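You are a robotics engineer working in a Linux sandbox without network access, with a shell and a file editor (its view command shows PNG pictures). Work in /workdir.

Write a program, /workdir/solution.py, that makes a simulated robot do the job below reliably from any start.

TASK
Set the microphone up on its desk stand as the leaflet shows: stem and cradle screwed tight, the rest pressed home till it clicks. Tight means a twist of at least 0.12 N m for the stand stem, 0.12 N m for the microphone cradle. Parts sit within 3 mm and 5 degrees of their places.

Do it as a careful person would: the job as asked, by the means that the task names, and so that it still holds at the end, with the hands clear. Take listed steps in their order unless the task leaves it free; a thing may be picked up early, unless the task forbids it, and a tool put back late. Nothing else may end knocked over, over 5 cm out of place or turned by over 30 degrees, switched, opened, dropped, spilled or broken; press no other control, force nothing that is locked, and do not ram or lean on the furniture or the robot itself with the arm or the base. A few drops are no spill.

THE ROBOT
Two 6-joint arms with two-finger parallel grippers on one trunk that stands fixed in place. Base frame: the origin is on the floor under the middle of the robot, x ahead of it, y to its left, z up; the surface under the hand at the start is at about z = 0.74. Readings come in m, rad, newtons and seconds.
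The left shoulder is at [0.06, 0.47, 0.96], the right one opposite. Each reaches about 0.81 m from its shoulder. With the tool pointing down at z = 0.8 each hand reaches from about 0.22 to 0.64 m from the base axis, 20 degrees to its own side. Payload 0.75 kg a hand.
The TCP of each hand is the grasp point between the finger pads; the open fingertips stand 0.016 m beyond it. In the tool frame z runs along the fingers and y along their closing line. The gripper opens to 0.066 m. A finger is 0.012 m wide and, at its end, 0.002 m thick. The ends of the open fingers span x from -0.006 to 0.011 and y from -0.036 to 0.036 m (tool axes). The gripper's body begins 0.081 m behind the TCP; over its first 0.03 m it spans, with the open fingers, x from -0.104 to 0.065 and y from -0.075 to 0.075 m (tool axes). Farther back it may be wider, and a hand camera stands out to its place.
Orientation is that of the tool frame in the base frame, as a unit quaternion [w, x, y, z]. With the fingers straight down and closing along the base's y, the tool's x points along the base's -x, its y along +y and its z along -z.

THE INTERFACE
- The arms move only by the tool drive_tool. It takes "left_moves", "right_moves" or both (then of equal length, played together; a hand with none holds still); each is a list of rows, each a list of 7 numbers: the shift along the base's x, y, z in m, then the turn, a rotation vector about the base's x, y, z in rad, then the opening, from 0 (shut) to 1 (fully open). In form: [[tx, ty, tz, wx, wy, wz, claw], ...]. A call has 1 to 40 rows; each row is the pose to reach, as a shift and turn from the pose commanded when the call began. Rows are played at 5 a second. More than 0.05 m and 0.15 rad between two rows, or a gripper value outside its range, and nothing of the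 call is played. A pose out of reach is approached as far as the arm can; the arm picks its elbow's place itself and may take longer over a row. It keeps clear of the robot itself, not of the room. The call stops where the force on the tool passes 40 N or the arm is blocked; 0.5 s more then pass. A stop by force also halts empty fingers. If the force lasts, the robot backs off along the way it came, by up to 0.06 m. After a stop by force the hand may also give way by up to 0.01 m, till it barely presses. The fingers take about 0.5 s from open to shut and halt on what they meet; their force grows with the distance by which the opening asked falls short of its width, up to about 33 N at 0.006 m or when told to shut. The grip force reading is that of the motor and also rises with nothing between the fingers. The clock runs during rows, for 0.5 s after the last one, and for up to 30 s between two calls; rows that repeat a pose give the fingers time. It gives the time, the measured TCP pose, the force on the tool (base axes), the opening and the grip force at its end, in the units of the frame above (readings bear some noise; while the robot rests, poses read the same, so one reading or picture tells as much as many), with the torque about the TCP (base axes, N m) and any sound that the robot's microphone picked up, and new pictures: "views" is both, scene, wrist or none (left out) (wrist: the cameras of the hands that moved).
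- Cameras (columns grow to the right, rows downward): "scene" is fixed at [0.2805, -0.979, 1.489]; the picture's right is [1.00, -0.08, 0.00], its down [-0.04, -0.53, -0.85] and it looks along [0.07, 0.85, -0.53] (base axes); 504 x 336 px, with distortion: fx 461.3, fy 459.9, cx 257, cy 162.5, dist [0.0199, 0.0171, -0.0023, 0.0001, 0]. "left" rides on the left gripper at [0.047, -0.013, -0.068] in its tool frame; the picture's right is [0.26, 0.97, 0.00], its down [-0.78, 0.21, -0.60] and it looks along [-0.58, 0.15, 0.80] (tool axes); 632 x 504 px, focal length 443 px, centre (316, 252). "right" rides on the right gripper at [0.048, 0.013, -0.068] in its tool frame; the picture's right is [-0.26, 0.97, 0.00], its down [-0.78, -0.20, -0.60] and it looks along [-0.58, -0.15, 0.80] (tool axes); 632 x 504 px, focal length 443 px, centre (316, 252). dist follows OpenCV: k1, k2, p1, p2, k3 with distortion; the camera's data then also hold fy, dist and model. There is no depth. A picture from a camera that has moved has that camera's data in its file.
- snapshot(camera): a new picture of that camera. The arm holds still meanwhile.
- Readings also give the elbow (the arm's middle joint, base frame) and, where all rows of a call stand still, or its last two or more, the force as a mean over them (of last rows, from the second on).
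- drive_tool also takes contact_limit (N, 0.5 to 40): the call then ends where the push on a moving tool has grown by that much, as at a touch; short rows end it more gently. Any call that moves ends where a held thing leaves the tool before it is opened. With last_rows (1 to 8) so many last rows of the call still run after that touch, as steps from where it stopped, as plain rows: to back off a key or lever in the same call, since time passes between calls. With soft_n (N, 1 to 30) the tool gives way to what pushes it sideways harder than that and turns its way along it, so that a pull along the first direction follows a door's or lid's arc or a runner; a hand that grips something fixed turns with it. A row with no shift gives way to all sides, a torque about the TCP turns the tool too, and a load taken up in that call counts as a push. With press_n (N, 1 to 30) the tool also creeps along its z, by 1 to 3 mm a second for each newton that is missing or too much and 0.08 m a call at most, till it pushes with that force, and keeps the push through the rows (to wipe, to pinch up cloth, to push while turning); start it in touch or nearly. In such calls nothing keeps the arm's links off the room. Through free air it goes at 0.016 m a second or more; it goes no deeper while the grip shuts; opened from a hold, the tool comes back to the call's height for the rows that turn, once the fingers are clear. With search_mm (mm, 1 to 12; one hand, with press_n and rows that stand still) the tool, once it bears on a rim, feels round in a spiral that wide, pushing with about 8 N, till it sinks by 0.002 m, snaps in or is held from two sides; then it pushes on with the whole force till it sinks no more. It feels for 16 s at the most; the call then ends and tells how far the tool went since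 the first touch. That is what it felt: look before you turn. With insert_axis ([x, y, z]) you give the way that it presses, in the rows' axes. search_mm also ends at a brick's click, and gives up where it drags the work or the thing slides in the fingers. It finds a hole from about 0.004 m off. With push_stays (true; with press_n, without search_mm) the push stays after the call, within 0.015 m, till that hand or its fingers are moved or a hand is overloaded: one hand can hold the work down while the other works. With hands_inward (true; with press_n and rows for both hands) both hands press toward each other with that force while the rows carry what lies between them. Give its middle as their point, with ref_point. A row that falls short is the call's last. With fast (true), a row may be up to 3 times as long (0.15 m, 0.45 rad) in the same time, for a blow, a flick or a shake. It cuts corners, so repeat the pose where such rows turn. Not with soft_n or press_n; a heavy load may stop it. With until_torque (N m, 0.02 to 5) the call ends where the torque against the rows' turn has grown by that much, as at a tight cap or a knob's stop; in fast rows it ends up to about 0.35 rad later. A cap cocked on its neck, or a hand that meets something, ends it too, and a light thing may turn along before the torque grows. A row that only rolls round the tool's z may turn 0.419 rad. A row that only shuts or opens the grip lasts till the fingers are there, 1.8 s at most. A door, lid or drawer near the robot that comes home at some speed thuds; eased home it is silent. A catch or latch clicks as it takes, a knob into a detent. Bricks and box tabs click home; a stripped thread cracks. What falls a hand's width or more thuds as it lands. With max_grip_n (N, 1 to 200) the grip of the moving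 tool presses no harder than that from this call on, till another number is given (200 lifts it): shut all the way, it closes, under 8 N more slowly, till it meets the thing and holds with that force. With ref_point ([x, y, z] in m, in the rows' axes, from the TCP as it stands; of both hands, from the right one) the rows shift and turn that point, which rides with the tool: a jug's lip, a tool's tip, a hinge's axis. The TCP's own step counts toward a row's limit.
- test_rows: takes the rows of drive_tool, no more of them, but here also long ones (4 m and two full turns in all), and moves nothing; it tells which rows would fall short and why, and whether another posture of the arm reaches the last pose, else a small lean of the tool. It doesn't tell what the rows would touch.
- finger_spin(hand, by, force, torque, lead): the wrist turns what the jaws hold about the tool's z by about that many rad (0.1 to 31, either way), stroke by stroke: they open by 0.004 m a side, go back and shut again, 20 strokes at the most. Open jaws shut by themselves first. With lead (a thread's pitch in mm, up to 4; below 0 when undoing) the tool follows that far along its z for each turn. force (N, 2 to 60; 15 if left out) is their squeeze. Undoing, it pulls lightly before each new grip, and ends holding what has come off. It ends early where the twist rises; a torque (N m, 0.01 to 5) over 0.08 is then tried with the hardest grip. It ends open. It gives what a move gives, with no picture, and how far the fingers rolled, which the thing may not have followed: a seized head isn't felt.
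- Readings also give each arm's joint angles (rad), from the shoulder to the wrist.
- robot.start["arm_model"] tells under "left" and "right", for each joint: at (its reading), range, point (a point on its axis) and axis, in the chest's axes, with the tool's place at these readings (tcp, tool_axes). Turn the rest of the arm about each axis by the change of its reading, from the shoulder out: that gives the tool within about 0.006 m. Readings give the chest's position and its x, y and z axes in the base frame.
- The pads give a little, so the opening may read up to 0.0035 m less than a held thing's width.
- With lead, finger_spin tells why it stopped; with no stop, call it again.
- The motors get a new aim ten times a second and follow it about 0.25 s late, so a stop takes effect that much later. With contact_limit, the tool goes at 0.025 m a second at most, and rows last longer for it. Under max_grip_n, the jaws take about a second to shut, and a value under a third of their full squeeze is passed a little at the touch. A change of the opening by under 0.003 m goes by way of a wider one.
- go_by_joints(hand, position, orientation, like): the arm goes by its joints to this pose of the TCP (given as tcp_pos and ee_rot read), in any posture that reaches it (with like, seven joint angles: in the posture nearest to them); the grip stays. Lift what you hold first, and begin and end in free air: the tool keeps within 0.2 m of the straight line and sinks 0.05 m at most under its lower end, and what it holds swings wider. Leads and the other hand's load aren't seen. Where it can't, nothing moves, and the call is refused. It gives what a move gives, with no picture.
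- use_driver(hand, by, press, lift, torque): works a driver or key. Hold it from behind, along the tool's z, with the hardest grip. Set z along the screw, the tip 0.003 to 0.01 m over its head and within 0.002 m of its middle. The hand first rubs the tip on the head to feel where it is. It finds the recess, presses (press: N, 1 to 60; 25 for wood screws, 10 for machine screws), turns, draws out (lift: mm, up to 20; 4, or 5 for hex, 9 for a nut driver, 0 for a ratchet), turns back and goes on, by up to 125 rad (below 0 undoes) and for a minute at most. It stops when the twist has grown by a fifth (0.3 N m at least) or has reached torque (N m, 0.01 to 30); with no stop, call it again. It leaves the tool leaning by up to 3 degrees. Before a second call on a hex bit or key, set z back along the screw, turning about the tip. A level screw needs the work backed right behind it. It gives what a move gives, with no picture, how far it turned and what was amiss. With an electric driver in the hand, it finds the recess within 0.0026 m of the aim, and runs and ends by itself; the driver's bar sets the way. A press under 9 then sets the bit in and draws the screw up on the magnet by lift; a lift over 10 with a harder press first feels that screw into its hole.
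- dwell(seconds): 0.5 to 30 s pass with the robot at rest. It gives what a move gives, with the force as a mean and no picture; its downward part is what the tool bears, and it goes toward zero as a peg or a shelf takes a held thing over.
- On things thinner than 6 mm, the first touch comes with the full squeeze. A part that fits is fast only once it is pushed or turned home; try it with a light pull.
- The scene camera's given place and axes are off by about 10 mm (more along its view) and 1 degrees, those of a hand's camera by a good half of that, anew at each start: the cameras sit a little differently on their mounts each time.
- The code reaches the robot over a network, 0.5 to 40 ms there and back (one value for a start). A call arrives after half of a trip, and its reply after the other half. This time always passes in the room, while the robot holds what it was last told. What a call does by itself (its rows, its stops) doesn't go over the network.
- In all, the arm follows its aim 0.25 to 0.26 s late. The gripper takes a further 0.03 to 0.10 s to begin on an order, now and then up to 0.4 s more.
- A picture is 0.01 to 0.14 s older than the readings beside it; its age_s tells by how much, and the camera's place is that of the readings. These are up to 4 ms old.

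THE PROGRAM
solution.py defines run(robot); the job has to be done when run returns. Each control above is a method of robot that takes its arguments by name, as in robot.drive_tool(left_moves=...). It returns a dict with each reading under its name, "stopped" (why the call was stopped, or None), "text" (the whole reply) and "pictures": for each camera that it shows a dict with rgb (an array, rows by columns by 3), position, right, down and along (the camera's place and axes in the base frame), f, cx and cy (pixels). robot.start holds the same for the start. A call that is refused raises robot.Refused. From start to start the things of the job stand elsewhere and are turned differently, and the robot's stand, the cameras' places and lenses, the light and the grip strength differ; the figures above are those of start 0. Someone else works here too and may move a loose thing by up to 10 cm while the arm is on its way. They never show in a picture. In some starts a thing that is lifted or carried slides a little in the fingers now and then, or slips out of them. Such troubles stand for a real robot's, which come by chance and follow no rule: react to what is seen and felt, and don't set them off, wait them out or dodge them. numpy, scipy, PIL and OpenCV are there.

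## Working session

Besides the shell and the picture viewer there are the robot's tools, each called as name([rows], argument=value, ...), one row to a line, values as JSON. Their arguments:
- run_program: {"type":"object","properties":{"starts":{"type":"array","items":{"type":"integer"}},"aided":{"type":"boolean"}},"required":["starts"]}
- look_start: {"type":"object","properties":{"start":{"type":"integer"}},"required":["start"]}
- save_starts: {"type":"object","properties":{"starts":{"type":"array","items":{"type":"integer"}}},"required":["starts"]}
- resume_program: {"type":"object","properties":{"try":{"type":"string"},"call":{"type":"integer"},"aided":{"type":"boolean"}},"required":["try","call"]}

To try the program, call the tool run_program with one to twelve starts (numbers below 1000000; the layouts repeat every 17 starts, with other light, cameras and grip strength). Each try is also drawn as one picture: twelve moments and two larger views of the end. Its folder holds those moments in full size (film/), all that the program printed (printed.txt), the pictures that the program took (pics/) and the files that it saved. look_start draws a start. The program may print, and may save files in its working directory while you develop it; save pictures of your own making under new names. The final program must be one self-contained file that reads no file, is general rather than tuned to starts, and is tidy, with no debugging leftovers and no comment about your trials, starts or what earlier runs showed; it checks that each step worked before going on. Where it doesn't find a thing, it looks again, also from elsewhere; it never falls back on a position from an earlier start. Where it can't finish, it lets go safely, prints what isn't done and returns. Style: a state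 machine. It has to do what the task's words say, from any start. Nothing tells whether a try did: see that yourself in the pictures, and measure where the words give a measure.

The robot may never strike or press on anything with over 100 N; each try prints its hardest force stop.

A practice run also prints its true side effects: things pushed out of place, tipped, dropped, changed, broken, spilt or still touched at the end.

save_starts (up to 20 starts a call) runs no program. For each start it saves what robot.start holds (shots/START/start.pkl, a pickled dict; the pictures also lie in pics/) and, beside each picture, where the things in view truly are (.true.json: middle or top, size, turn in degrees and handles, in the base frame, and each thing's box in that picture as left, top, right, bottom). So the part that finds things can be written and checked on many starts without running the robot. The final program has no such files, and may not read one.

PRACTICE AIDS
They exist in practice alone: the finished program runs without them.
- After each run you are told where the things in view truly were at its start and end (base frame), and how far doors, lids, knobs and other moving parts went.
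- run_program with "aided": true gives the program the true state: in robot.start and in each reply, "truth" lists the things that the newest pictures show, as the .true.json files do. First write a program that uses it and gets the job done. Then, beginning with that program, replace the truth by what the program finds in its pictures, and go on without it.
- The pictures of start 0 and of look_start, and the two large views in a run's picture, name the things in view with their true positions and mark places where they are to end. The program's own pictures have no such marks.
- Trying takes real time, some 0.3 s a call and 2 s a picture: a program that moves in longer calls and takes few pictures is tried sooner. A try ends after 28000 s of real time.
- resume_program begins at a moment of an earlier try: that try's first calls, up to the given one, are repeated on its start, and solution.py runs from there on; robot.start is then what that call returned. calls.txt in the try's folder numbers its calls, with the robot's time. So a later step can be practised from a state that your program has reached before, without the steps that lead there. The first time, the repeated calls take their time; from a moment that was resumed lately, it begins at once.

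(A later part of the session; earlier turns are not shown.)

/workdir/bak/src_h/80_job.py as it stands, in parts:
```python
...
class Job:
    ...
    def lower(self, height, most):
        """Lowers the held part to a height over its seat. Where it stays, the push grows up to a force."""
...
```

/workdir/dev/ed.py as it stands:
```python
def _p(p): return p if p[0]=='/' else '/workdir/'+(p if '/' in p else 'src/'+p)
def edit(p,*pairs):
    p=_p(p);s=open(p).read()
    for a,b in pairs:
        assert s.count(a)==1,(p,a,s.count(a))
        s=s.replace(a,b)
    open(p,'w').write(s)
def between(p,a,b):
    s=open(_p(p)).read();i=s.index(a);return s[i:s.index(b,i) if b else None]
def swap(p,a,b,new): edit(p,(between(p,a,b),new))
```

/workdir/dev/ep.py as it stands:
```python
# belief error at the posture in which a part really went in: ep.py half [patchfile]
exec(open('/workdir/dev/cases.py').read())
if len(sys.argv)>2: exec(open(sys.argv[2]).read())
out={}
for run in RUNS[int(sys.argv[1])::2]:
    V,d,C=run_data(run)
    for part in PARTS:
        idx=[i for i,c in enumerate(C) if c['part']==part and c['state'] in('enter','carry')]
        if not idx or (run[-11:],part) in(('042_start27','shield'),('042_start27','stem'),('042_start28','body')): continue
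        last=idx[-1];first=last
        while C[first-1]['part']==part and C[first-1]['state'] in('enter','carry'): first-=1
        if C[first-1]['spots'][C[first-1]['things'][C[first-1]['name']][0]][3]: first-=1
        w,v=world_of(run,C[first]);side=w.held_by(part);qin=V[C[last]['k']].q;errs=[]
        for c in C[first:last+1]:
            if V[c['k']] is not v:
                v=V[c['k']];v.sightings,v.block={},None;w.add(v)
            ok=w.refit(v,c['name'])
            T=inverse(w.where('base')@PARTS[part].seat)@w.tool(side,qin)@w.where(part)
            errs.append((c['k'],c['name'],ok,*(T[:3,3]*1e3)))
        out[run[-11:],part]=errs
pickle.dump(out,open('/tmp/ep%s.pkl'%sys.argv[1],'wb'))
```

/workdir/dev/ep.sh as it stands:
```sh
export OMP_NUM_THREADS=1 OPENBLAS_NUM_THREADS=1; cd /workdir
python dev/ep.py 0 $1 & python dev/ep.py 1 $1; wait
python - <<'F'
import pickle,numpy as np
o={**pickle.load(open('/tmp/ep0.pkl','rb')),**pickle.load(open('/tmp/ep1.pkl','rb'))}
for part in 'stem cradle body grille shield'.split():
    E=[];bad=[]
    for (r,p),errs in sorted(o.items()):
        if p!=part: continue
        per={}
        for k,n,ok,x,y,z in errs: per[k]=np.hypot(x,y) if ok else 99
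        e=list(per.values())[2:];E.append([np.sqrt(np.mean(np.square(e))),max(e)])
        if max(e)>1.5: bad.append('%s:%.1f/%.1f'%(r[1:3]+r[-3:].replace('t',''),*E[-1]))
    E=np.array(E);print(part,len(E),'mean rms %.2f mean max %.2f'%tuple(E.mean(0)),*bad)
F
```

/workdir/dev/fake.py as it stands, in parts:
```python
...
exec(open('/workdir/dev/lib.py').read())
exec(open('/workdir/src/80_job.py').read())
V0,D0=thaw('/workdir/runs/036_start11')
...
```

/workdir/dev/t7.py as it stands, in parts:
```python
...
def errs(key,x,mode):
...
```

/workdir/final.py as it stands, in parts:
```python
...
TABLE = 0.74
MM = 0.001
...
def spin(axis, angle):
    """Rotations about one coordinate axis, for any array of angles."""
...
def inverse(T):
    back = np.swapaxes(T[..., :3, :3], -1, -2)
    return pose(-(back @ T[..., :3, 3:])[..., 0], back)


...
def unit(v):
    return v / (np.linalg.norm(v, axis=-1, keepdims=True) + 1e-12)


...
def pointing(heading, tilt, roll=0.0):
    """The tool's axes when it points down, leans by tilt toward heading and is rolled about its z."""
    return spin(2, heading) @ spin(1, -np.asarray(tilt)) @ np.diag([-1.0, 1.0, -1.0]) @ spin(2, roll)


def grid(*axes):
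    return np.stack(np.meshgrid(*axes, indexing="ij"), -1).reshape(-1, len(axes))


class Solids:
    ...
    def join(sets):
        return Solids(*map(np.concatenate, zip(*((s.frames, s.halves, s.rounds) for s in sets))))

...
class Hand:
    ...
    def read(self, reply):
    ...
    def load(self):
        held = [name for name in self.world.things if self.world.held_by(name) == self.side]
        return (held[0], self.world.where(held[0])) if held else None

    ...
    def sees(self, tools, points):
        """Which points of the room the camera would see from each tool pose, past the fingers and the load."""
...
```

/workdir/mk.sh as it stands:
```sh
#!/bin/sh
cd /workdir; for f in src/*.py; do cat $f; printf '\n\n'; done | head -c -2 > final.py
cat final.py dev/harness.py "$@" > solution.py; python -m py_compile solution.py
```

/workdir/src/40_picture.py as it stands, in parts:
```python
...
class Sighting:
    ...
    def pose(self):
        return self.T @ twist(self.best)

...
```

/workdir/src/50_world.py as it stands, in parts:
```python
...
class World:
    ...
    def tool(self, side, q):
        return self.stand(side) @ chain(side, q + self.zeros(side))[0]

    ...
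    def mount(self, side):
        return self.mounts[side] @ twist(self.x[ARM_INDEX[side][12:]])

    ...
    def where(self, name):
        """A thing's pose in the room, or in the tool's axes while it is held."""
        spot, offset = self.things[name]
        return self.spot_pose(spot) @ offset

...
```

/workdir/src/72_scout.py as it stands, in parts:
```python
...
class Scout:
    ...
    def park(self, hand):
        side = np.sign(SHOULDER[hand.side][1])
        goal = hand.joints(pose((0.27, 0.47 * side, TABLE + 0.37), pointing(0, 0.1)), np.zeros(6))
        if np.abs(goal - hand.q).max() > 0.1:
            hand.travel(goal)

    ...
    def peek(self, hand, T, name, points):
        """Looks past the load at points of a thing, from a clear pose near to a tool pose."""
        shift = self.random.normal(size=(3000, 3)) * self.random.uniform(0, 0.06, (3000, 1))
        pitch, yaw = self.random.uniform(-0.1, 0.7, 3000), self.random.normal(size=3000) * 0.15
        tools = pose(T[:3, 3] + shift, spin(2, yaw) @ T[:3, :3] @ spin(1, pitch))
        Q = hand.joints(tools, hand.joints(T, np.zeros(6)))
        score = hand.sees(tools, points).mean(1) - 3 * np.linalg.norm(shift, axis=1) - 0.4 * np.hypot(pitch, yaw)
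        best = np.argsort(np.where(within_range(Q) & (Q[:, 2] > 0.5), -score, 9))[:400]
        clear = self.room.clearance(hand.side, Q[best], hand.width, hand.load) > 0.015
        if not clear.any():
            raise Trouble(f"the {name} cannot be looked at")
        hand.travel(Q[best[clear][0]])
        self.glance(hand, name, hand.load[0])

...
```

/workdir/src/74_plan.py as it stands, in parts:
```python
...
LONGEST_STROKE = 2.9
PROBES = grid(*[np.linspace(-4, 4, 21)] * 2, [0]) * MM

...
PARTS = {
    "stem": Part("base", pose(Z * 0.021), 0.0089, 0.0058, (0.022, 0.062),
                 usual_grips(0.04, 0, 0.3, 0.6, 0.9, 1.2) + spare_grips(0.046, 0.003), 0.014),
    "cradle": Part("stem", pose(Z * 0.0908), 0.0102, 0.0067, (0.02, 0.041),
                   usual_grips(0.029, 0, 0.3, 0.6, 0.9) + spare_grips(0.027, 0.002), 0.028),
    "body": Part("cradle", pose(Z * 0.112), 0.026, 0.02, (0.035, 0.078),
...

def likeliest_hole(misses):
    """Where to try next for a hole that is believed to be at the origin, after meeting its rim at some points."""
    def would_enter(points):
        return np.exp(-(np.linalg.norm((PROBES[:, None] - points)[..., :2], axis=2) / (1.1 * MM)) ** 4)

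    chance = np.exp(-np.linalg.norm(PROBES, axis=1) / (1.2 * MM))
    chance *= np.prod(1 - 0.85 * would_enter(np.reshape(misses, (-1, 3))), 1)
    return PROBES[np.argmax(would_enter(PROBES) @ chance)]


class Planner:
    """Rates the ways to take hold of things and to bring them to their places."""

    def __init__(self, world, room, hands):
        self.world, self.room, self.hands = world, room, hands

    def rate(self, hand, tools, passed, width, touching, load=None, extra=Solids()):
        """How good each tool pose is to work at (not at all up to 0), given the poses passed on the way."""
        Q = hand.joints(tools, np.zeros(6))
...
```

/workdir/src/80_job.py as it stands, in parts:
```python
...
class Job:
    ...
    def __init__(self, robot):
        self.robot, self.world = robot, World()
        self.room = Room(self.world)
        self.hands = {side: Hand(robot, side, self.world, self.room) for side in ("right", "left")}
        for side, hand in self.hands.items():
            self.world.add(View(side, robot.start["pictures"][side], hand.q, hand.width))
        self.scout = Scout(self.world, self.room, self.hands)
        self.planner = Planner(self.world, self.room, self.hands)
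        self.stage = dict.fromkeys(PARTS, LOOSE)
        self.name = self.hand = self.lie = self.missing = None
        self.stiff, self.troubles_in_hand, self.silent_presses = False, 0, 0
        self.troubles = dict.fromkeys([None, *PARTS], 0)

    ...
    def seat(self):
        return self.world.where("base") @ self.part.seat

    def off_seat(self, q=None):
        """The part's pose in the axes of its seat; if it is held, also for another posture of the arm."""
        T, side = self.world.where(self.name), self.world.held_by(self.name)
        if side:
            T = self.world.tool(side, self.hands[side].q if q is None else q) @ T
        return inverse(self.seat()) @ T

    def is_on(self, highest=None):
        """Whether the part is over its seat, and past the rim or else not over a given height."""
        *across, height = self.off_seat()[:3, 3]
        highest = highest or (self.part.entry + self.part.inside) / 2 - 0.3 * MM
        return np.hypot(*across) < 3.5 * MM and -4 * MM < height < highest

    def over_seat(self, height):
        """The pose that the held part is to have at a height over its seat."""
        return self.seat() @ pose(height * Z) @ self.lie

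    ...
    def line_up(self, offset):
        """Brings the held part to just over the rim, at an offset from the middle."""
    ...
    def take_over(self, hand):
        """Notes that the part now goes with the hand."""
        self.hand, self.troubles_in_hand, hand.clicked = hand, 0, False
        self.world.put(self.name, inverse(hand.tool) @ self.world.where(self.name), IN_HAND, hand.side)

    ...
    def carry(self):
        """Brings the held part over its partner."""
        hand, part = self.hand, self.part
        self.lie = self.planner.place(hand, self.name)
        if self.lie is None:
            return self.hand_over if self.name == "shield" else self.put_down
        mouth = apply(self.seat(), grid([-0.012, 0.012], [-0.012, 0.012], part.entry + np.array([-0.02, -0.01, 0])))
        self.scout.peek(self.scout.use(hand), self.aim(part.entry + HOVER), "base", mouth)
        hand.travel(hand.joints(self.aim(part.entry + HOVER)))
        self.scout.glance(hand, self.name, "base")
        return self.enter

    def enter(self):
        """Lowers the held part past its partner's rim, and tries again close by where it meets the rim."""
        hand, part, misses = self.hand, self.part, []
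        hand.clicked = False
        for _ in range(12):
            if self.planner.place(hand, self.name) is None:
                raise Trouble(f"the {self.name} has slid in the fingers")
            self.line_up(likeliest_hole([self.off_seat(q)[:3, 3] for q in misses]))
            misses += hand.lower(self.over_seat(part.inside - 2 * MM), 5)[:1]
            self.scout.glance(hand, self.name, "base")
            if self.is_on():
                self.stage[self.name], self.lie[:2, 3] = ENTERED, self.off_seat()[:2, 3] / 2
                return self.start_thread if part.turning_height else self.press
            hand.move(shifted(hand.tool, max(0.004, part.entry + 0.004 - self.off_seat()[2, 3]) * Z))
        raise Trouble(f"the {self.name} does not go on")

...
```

View /tmp/a.jpg

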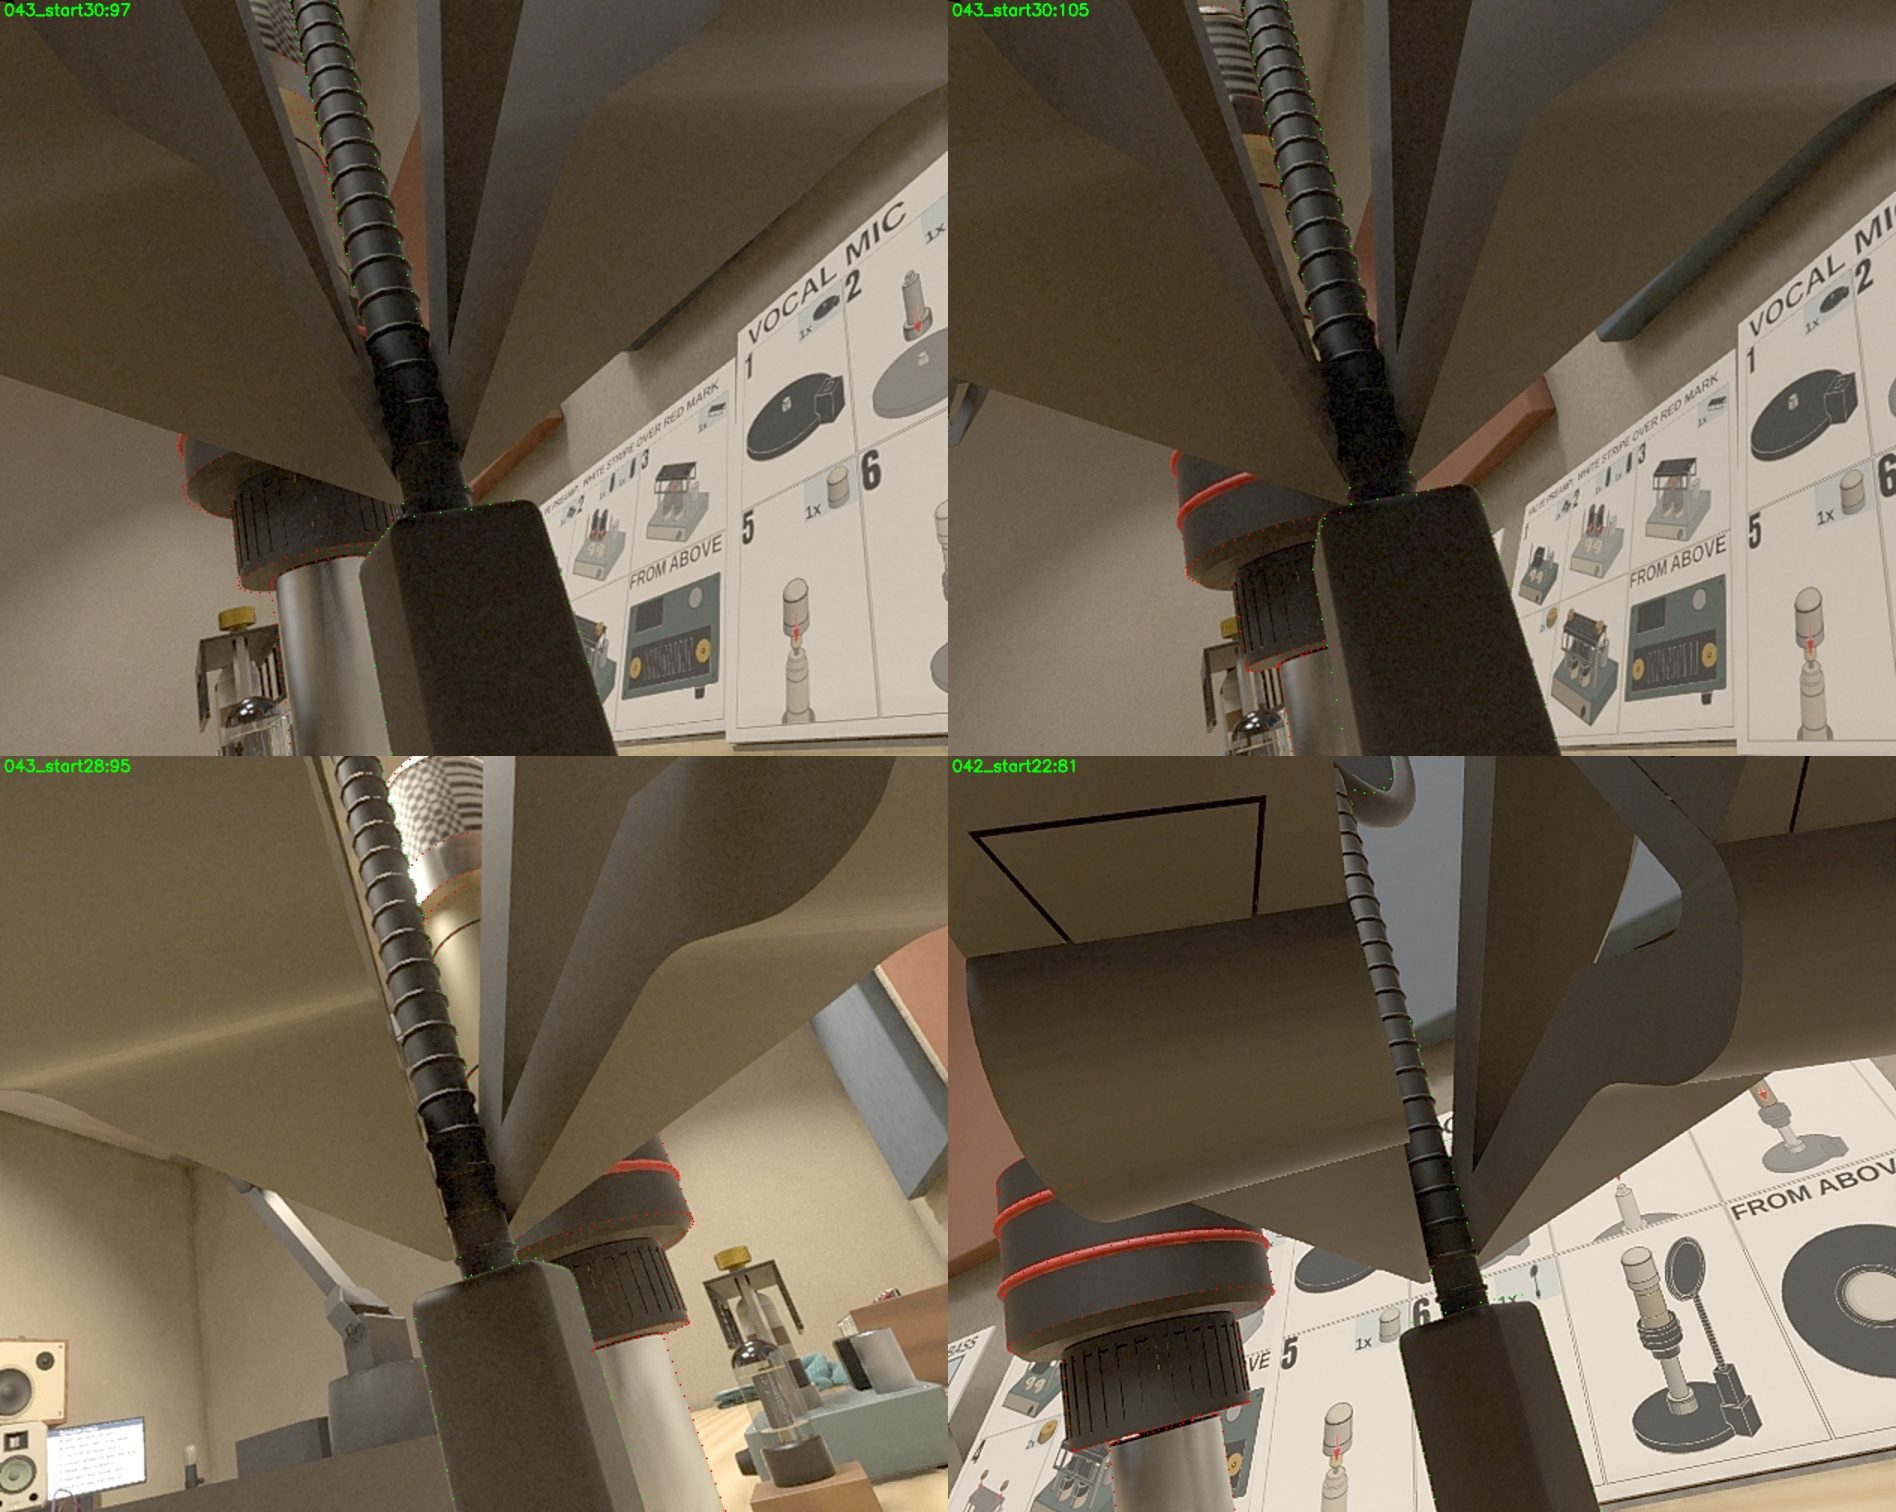

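```bash
cd /workdir && python - <<'F'
exec(open('/workdir/dev/ed.py').read())
edit('dev/ep.py',("errs.append((c['k'],c['name'],ok,*(T[:3,3]*1e3)))","""eye=(inverse(w.where('base')@PARTS[part].seat)@w.tool(side,qin)@w.mount(side))[:3,3];a=np.arctan2(eye[1],eye[0])
            errs.append((c['k'],c['name'],ok,*(spin(2,-a)@T[:3,3]*1e3)))"""))
F
sh dev/ep.sh >/dev/null; python - <<'F'
import pickle,numpy as np
o={**pickle.load(open('/tmp/ep0.pkl','rb')),**pickle.load(open('/tmp/ep1.pkl','rb'))}
for part in 'stem cradle body grille shield'.split():
    print(part,' '.join('%s(%.1f %.1f)'%(r[1:3]+r[-2:],*np.median([e[3:5] for e in errs[2:-2]] or [errs[-1][3:5]],0)) for (r,p),errs in sorted(o.items()) if p==part))
F
```

```text
stem 3611(-0.4 -0.7) 3717(0.8 0.1) 3718(0.3 -0.4) 3719(-0.0 -0.5) 3720(0.3 0.0) 4221(-0.4 0.1) 4222(-0.7 -0.1) 4223(1.0 -0.4) 4224(0.4 0.3) 4225(0.1 0.6) 4226(-0.1 0.2) 4228(0.0 -0.3) 4323(0.0 0.4) 4327(0.7 -0.5) 4328(-0.0 -0.2) 4329(0.0 -0.1) 4330(0.2 0.2) 4331(0.1 -0.9)
cradle 3611(0.4 -0.1) 3717(-0.7 0.3) 3718(-0.2 -0.6) 3720(-0.0 -0.4) 4221(-1.0 0.4) 4222(-0.8 0.1) 4223(-0.3 0.2) 4224(0.4 -0.1) 4225(0.1 0.5) 4226(-0.6 0.4) 4227(8.5 -0.8) 4228(-0.2 -0.4) 4323(0.1 0.6) 4327(0.9 -0.1) 4328(0.3 0.2) 4329(0.2 0.3) 4330(-0.3 0.6) 4331(-0.5 -0.3)
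body 3611(0.5 -0.2) 3717(-0.3 0.4) 3718(2.6 -0.7) 3720(-0.2 0.5) 4221(0.1 0.5) 4222(0.6 -0.5) 4223(-0.7 0.2) 4224(0.5 0.3) 4225(-0.6 -0.2) 4226(-0.1 0.5) 4227(0.5 0.3) 4323(0.6 0.7) 4327(0.8 0.0) 4328(1.6 -0.2) 4329(-0.3 -0.1) 4330(0.4 0.4) 4331(0.1 -0.2)
grille 3611(4.8 -1.6) 3717(0.5 0.0) 3718(1.4 0.7) 3720(-0.3 -0.1) 4221(-0.2 -0.7) 4222(0.9 0.6) 4223(1.8 0.8) 4224(0.4 0.2) 4225(-0.0 0.1) 4226(0.7 0.1) 4227(0.4 -0.1) 4323(-0.7 -0.6) 4327(0.7 -0.0) 4328(2.3 -0.2) 4329(0.1 -0.8) 4330(0.5 0.9) 4331(-0.6 -0.6)
shield 3611(2.2 -0.3) 3717(2.2 0.1) 3718(-1.3 -0.2) 3720(4.2 0.3) 4221(-1.6 -0.6) 4222(-4.5 -1.1) 4223(-0.0 0.8) 4224(-1.7 0.5) 4225(-1.7 0.5) 4226(1.3 0.0) 4327(1.3 1.1) 4328(2.6 -1.0) 4329(1.2 -0.4) 4330(-0.9 -0.2) 4331(0.4 0.4)
```

```bash
cd /workdir && python - <<'F'
exec(open('/workdir/dev/ed.py').read())
swap('74_plan.py',"def likeliest_hole(misses):","class Planner:",'''def likeliest_hole(misses, eye):
    """Where to try next for a hole that is believed to be at the origin, after meeting its rim at some points.

    The belief is least sure along the line of sight from the eye.
    """
    probes = PROBES @ spin(2, np.arctan2(eye[1], eye[0])).T

    def would_enter(points):
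        return np.exp(-(np.linalg.norm((probes[:, None] - points)[..., :2], axis=2) / (1.1 * MM)) ** 4)

    chance = np.exp(-np.linalg.norm(PROBES / [1.8, 0.8, 1], axis=1) / MM)
    chance *= np.prod(1 - 0.85 * would_enter(np.reshape(misses, (-1, 3))), 1)
    return probes[np.argmax(would_enter(probes) @ chance)]


''')
edit('74_plan.py',("PROBES = grid(*[np.linspace(-4, 4, 21)] * 2, [0]) * MM","PROBES = grid(np.linspace(-7.2, 7.2, 37), np.linspace(-4, 4, 21), [0]) * MM"))
edit('80_job.py',
("""        hand, part, misses = self.hand, self.part, []
        hand.clicked = False
        for _ in range(12):
""","""        hand, part = self.hand, self.part
        hand.clicked = False
        for _ in range(8):
"""),
("""            self.line_up(likeliest_hole([self.off_seat(q)[:3, 3] for q in misses]))
            misses += hand.lower(self.over_seat(part.inside - 2 * MM), 5)[:1]
""","""            eye = (inverse(self.seat()) @ hand.tool @ self.world.mount(hand.side))[:3, 3]
            self.line_up(likeliest_hole([self.off_seat(q)[:3, 3] for q in self.misses], eye))
            self.misses += hand.lower(self.over_seat(part.inside - 2 * MM), 5)[:1]
"""),
("self.hand, self.troubles_in_hand, hand.clicked = hand, 0, False","self.hand, self.troubles_in_hand, self.misses, hand.clicked = hand, 0, [], False"),
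("self.stiff, self.troubles_in_hand, self.silent_presses = False, 0, 0","self.stiff, self.troubles_in_hand, self.misses, self.silent_presses = False, 0, [], 0"),
("< 3.5 * MM and -4","< 4.5 * MM and -4"),
)
edit('72_scout.py',
("""        score = hand.sees(tools, points).mean(1) - 3 * np.linalg.norm(shift, axis=1) - 0.4 * np.hypot(pitch, yaw)
""","""        steep = np.minimum(unit((tools @ self.world.mount(hand.side))[:, :3, 3] - points.mean(0))[:, 2], 0.8)
        score = hand.sees(tools, points).mean(1) + 1.2 * steep
        score -= 3 * np.linalg.norm(shift, axis=1) + 0.4 * np.hypot(pitch, yaw)
"""))
F
cat > /tmp/t.py <<'F'
exec(open('/workdir/dev/lib.py').read())
m=[]
for i in range(24):
    p=likeliest_hole(m,np.array([1,0,0.]));m.append(p)
print((np.array(m)[:,:2]*1e3).round(1).tolist())
F
python /tmp/t.py; sed -n 1,200p dev/fake.py
```

```text
[[0.0, 0.0], [-1.6, 0.0], [1.6, 0.0], [0.0, 0.8], [0.0, -1.2], [-3.2, 0.0], [3.2, 0.0], [-1.6, 1.2], [1.6, 1.2], [-2.0, -1.2], [2.0, -1.2], [4.8, 0.0], [-4.8, 0.0], [-3.2, 1.2], [3.2, 1.2], [0.0, 2.0], [-3.6, -1.6], [3.6, -1.6], [0.4, -0.8], [-1.2, -2.0], [-1.2, 0.0], [1.2, -2.4], [4.8, 1.6], [-4.8, 1.6]]
# kinematic dry run of the state machine: fake.py layouts [seed] ; seed>0 moves things
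exec(open('/workdir/dev/lib.py').read())
exec(open('/workdir/src/80_job.py').read())
V0,D0=thaw('/workdir/runs/036_start11')
import traceback
class FR:
    class Refused(Exception): pass
    start=pickle.load(open('/workdir/shots/0/start.pkl','rb'))
def dry(layout,seed=0,hook=None,verbose=False):
    job=Job(FR());w=job.world;room=job.room;P=shot_truth(layout);rng=np.random.default_rng(seed*100+layout);notes=[];stat=dict(rows=0,minfree=1,where='')
    for n in('base','holder','stem','cradle','body','grille'): w.put(n,P[n])
    w.fix('shield','holder',pose())
    if seed:
        for n in rng.choice(['base','holder','stem','cradle','body','grille'],2,replace=False):
            for _ in range(100):
                a=rng.uniform(0,7);T=shifted(w.where(n),rng.uniform(.04,.1)*np.array([np.cos(a),np.sin(a),0]))
                if w.solids(w.group(n)).distance(T[None,:3,3]+.01*Z)[0]>(.09 if n=='base' else .05) and .26<T[0,3]<(.52 if n=='base' else .64): w.renew(n,T);notes.append('moved %s %s'%(n,T[:2,3].round(2)));break
    c=CLUTTER_CORNER+CLUTTER_STEP*grid(*map(np.arange,CLUTTER_CELLS));taken=((c[:,0]>.72)&(c[:,2]<TABLE+.18)).reshape(CLUTTER_CELLS)
    room.clutter=(ndimage.distance_transform_edt(~taken)-ndimage.distance_transform_edt(taken))*CLUTTER_STEP
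    turned_={'a':0}
    def patch(h):
        def follow(Q,push=0,hold=0,**k):
            Q=np.array(Q);assert np.isfinite(Q).all()
            if not within_range(Q).all(): notes.append('RANGE %s %s %s'%(stat['state'],job.name,Q[~within_range(Q)][0].round(2)))
            t=[job.name,'base','table']+([job.part.partner,'holder'] if job.name else [])
            free=room.clearance(h.side,Q[within_range(Q)],h.width,h.load,t,room.other_arm(h.side) if stat['state']!='hand_over' else Solids())
            if len(free) and free.min()<stat['minfree']: stat['minfree']=free.min();stat['where']='%s %s %s'%(stat['state'],job.name,[f.name for f in traceback.extract_stack()[-4:-1]])
            h.q=Q[-1];stat['rows']+=len(Q)+hold+2.5
            if h.load and stat['state']=='press' and job.off_seat()[2,3]<.001:
                h.clicked=True;h.q=h.joints(job.aim(0))
            return dict(stopped=None)
        def grip(x):
            h.claw=min(1,x/FULL_OPENING);stat['rows']+=5
            n='base' if stat['state']=='draw_base_near' else job.name;h.width=x or (h.width if h.load else width_in(n,inverse(w.where(n))@h.tool)-.001)
            return dict(stopped=None)
        def roll(a,step,hold=0,**k):
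            h.q=h.q+np.eye(6)[5]*a;stat['rows']+=abs(a)/step+hold+2.5;h.twist=.3
            if k:
                turned_['a']+=a
                if turned_['a']>24:
                    turned_['a']=0;h.q=h.q-np.eye(6)[5]*a/2;w.put(job.name,job.seat(),ON_STAND);return dict(stopped='torque')
            return dict(stopped=None)
        h.follow,h.grip,h.roll,h.view=follow,grip,roll,lambda:w.views[0]
    for h in job.hands.values(): patch(h)
    job.scout.fit=w.refit=lambda *a:None;w.observe=lambda *a:None;w.shows=lambda *a:1;job.scout.survey=lambda:None
    for n in 'survey find draw_base_near pick hand_over carry enter start_thread screw press check recover finish put_down give_up'.split():
        if hasattr(job,n):
            def g(n=n,f=getattr(job,n)):
                stat['state']=n
                if verbose: print(n,job.name,job.hand and job.hand.side,file=sys.stderr)
                if n in('draw_base_near','hand_over','put_down','give_up'): notes.append(n+' '+str(job.name))
                if n=='recover': notes.append('TROUBLE %s: %s'%(job.name,OUT.getvalue().strip().split('Trouble:')[-1]))
                if n=='screw': notes.append('stroke %s'%((s:=job.planner.stroke(job.name)) and '%s %.1f'%(s[0].side[0],s[2]-s[1])))
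                if hook: hook(job,n,rng,notes)
                try: return f()
                except Trouble: raise
                except Exception: traceback.print_exc();raise
            setattr(job,n,g)
    import io,contextlib;t=time.time();OUT=io.StringIO()
    with contextlib.redirect_stdout(OUT): job.run()
    print(layout,seed,'OK' if set(job.stage.values())=={CHECKED} else 'FAIL','%.0fs cpu %.0fs'%(stat['rows']/5,time.time()-t),'free %.0f at %s'%(stat['minfree']*1e3,stat['where']),'; '.join(dict.fromkeys(notes)),flush=True)
    return job
if __name__=='__main__':
    for seed in eval(sys.argv[2]) if len(sys.argv)>2 else [0]:
        for L in eval(sys.argv[1]): dry(L,seed,verbose=len(sys.argv)>3)
```

```bash
cd /workdir && python - <<'F'
exec(open('/workdir/dev/ed.py').read())
edit('72_scout.py',("pose((0.27, 0.47 * side, TABLE + 0.37), pointing(0, 0.1))","pose((0.26, 0.48 * side, TABLE + 0.37), pointing(-0.9 * side, 0.2))"))
F
export OMP_NUM_THREADS=1 OPENBLAS_NUM_THREADS=1; (python dev/fake.py 'range(0,17,2)' '[0]' > /tmp/o1 & python dev/fake.py 'range(1,17,2)' '[0]' > /tmp/o2; wait); cat /tmp/o1 /tmp/o2 | cut -c1-220
```

```text
0 0 OK 506s cpu 8s free 6 at press body ['g', 'press', 'lower'] stroke l 2.9
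2 0 OK 496s cpu 7s free 6 at press body ['g', 'press', 'lower'] stroke l 2.9; hand_over shield
4 0 OK 480s cpu 8s free 6 at press body ['g', 'press', 'lower'] stroke r 2.9
6 0 OK 535s cpu 8s free 6 at press body ['g', 'press', 'lower'] draw_base_near stem; stroke r 2.9; hand_over shield
8 0 OK 519s cpu 8s free 6 at press body ['g', 'press', 'lower'] stroke l 2.9; hand_over shield
10 0 OK 494s cpu 9s free 6 at press body ['g', 'press', 'lower'] stroke r 2.9
12 0 OK 538s cpu 8s free 6 at press body ['g', 'press', 'lower'] stroke l 2.9; hand_over shield
14 0 OK 512s cpu 8s free 6 at press body ['g', 'press', 'lower'] stroke l 2.9; hand_over shield
16 0 OK 514s cpu 9s free 6 at press body ['g', 'press', 'lower'] draw_base_near stem; stroke r 2.7; hand_over shield
1 0 OK 502s cpu 8s free 6 at press body ['g', 'press', 'lower'] stroke l 2.9; hand_over shield
3 0 OK 533s cpu 8s free 6 at press body ['g', 'press', 'lower'] draw_base_near stem; stroke r 2.9; stroke r 2.4; hand_over shield
5 0 OK 487s cpu 6s free 6 at press body ['g', 'press', 'lower'] stroke r 2.9; stroke r 2.6
7 0 OK 534s cpu 10s free 6 at press body ['g', 'press', 'lower'] draw_base_near stem; stroke r 2.9; hand_over shield
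9 0 OK 521s cpu 7s free 3 at start_thread cradle ['run', 'g', 'start_thread'] stroke r 2.9; stroke r 1.4
11 0 OK 484s cpu 7s free 6 at press body ['g', 'press', 'lower'] stroke r 2.9
13 0 OK 537s cpu 8s free 6 at press body ['g', 'press', 'lower'] stroke l 2.9; hand_over shield
15 0 OK 533s cpu 8s free 6 at press body ['g', 'press', 'lower'] draw_base_near stem; stroke r 2.9; hand_over shield
```

```bash
cd /workdir && ./mk.sh && cp -r src bak/src_j
```

```text
(no output)
```

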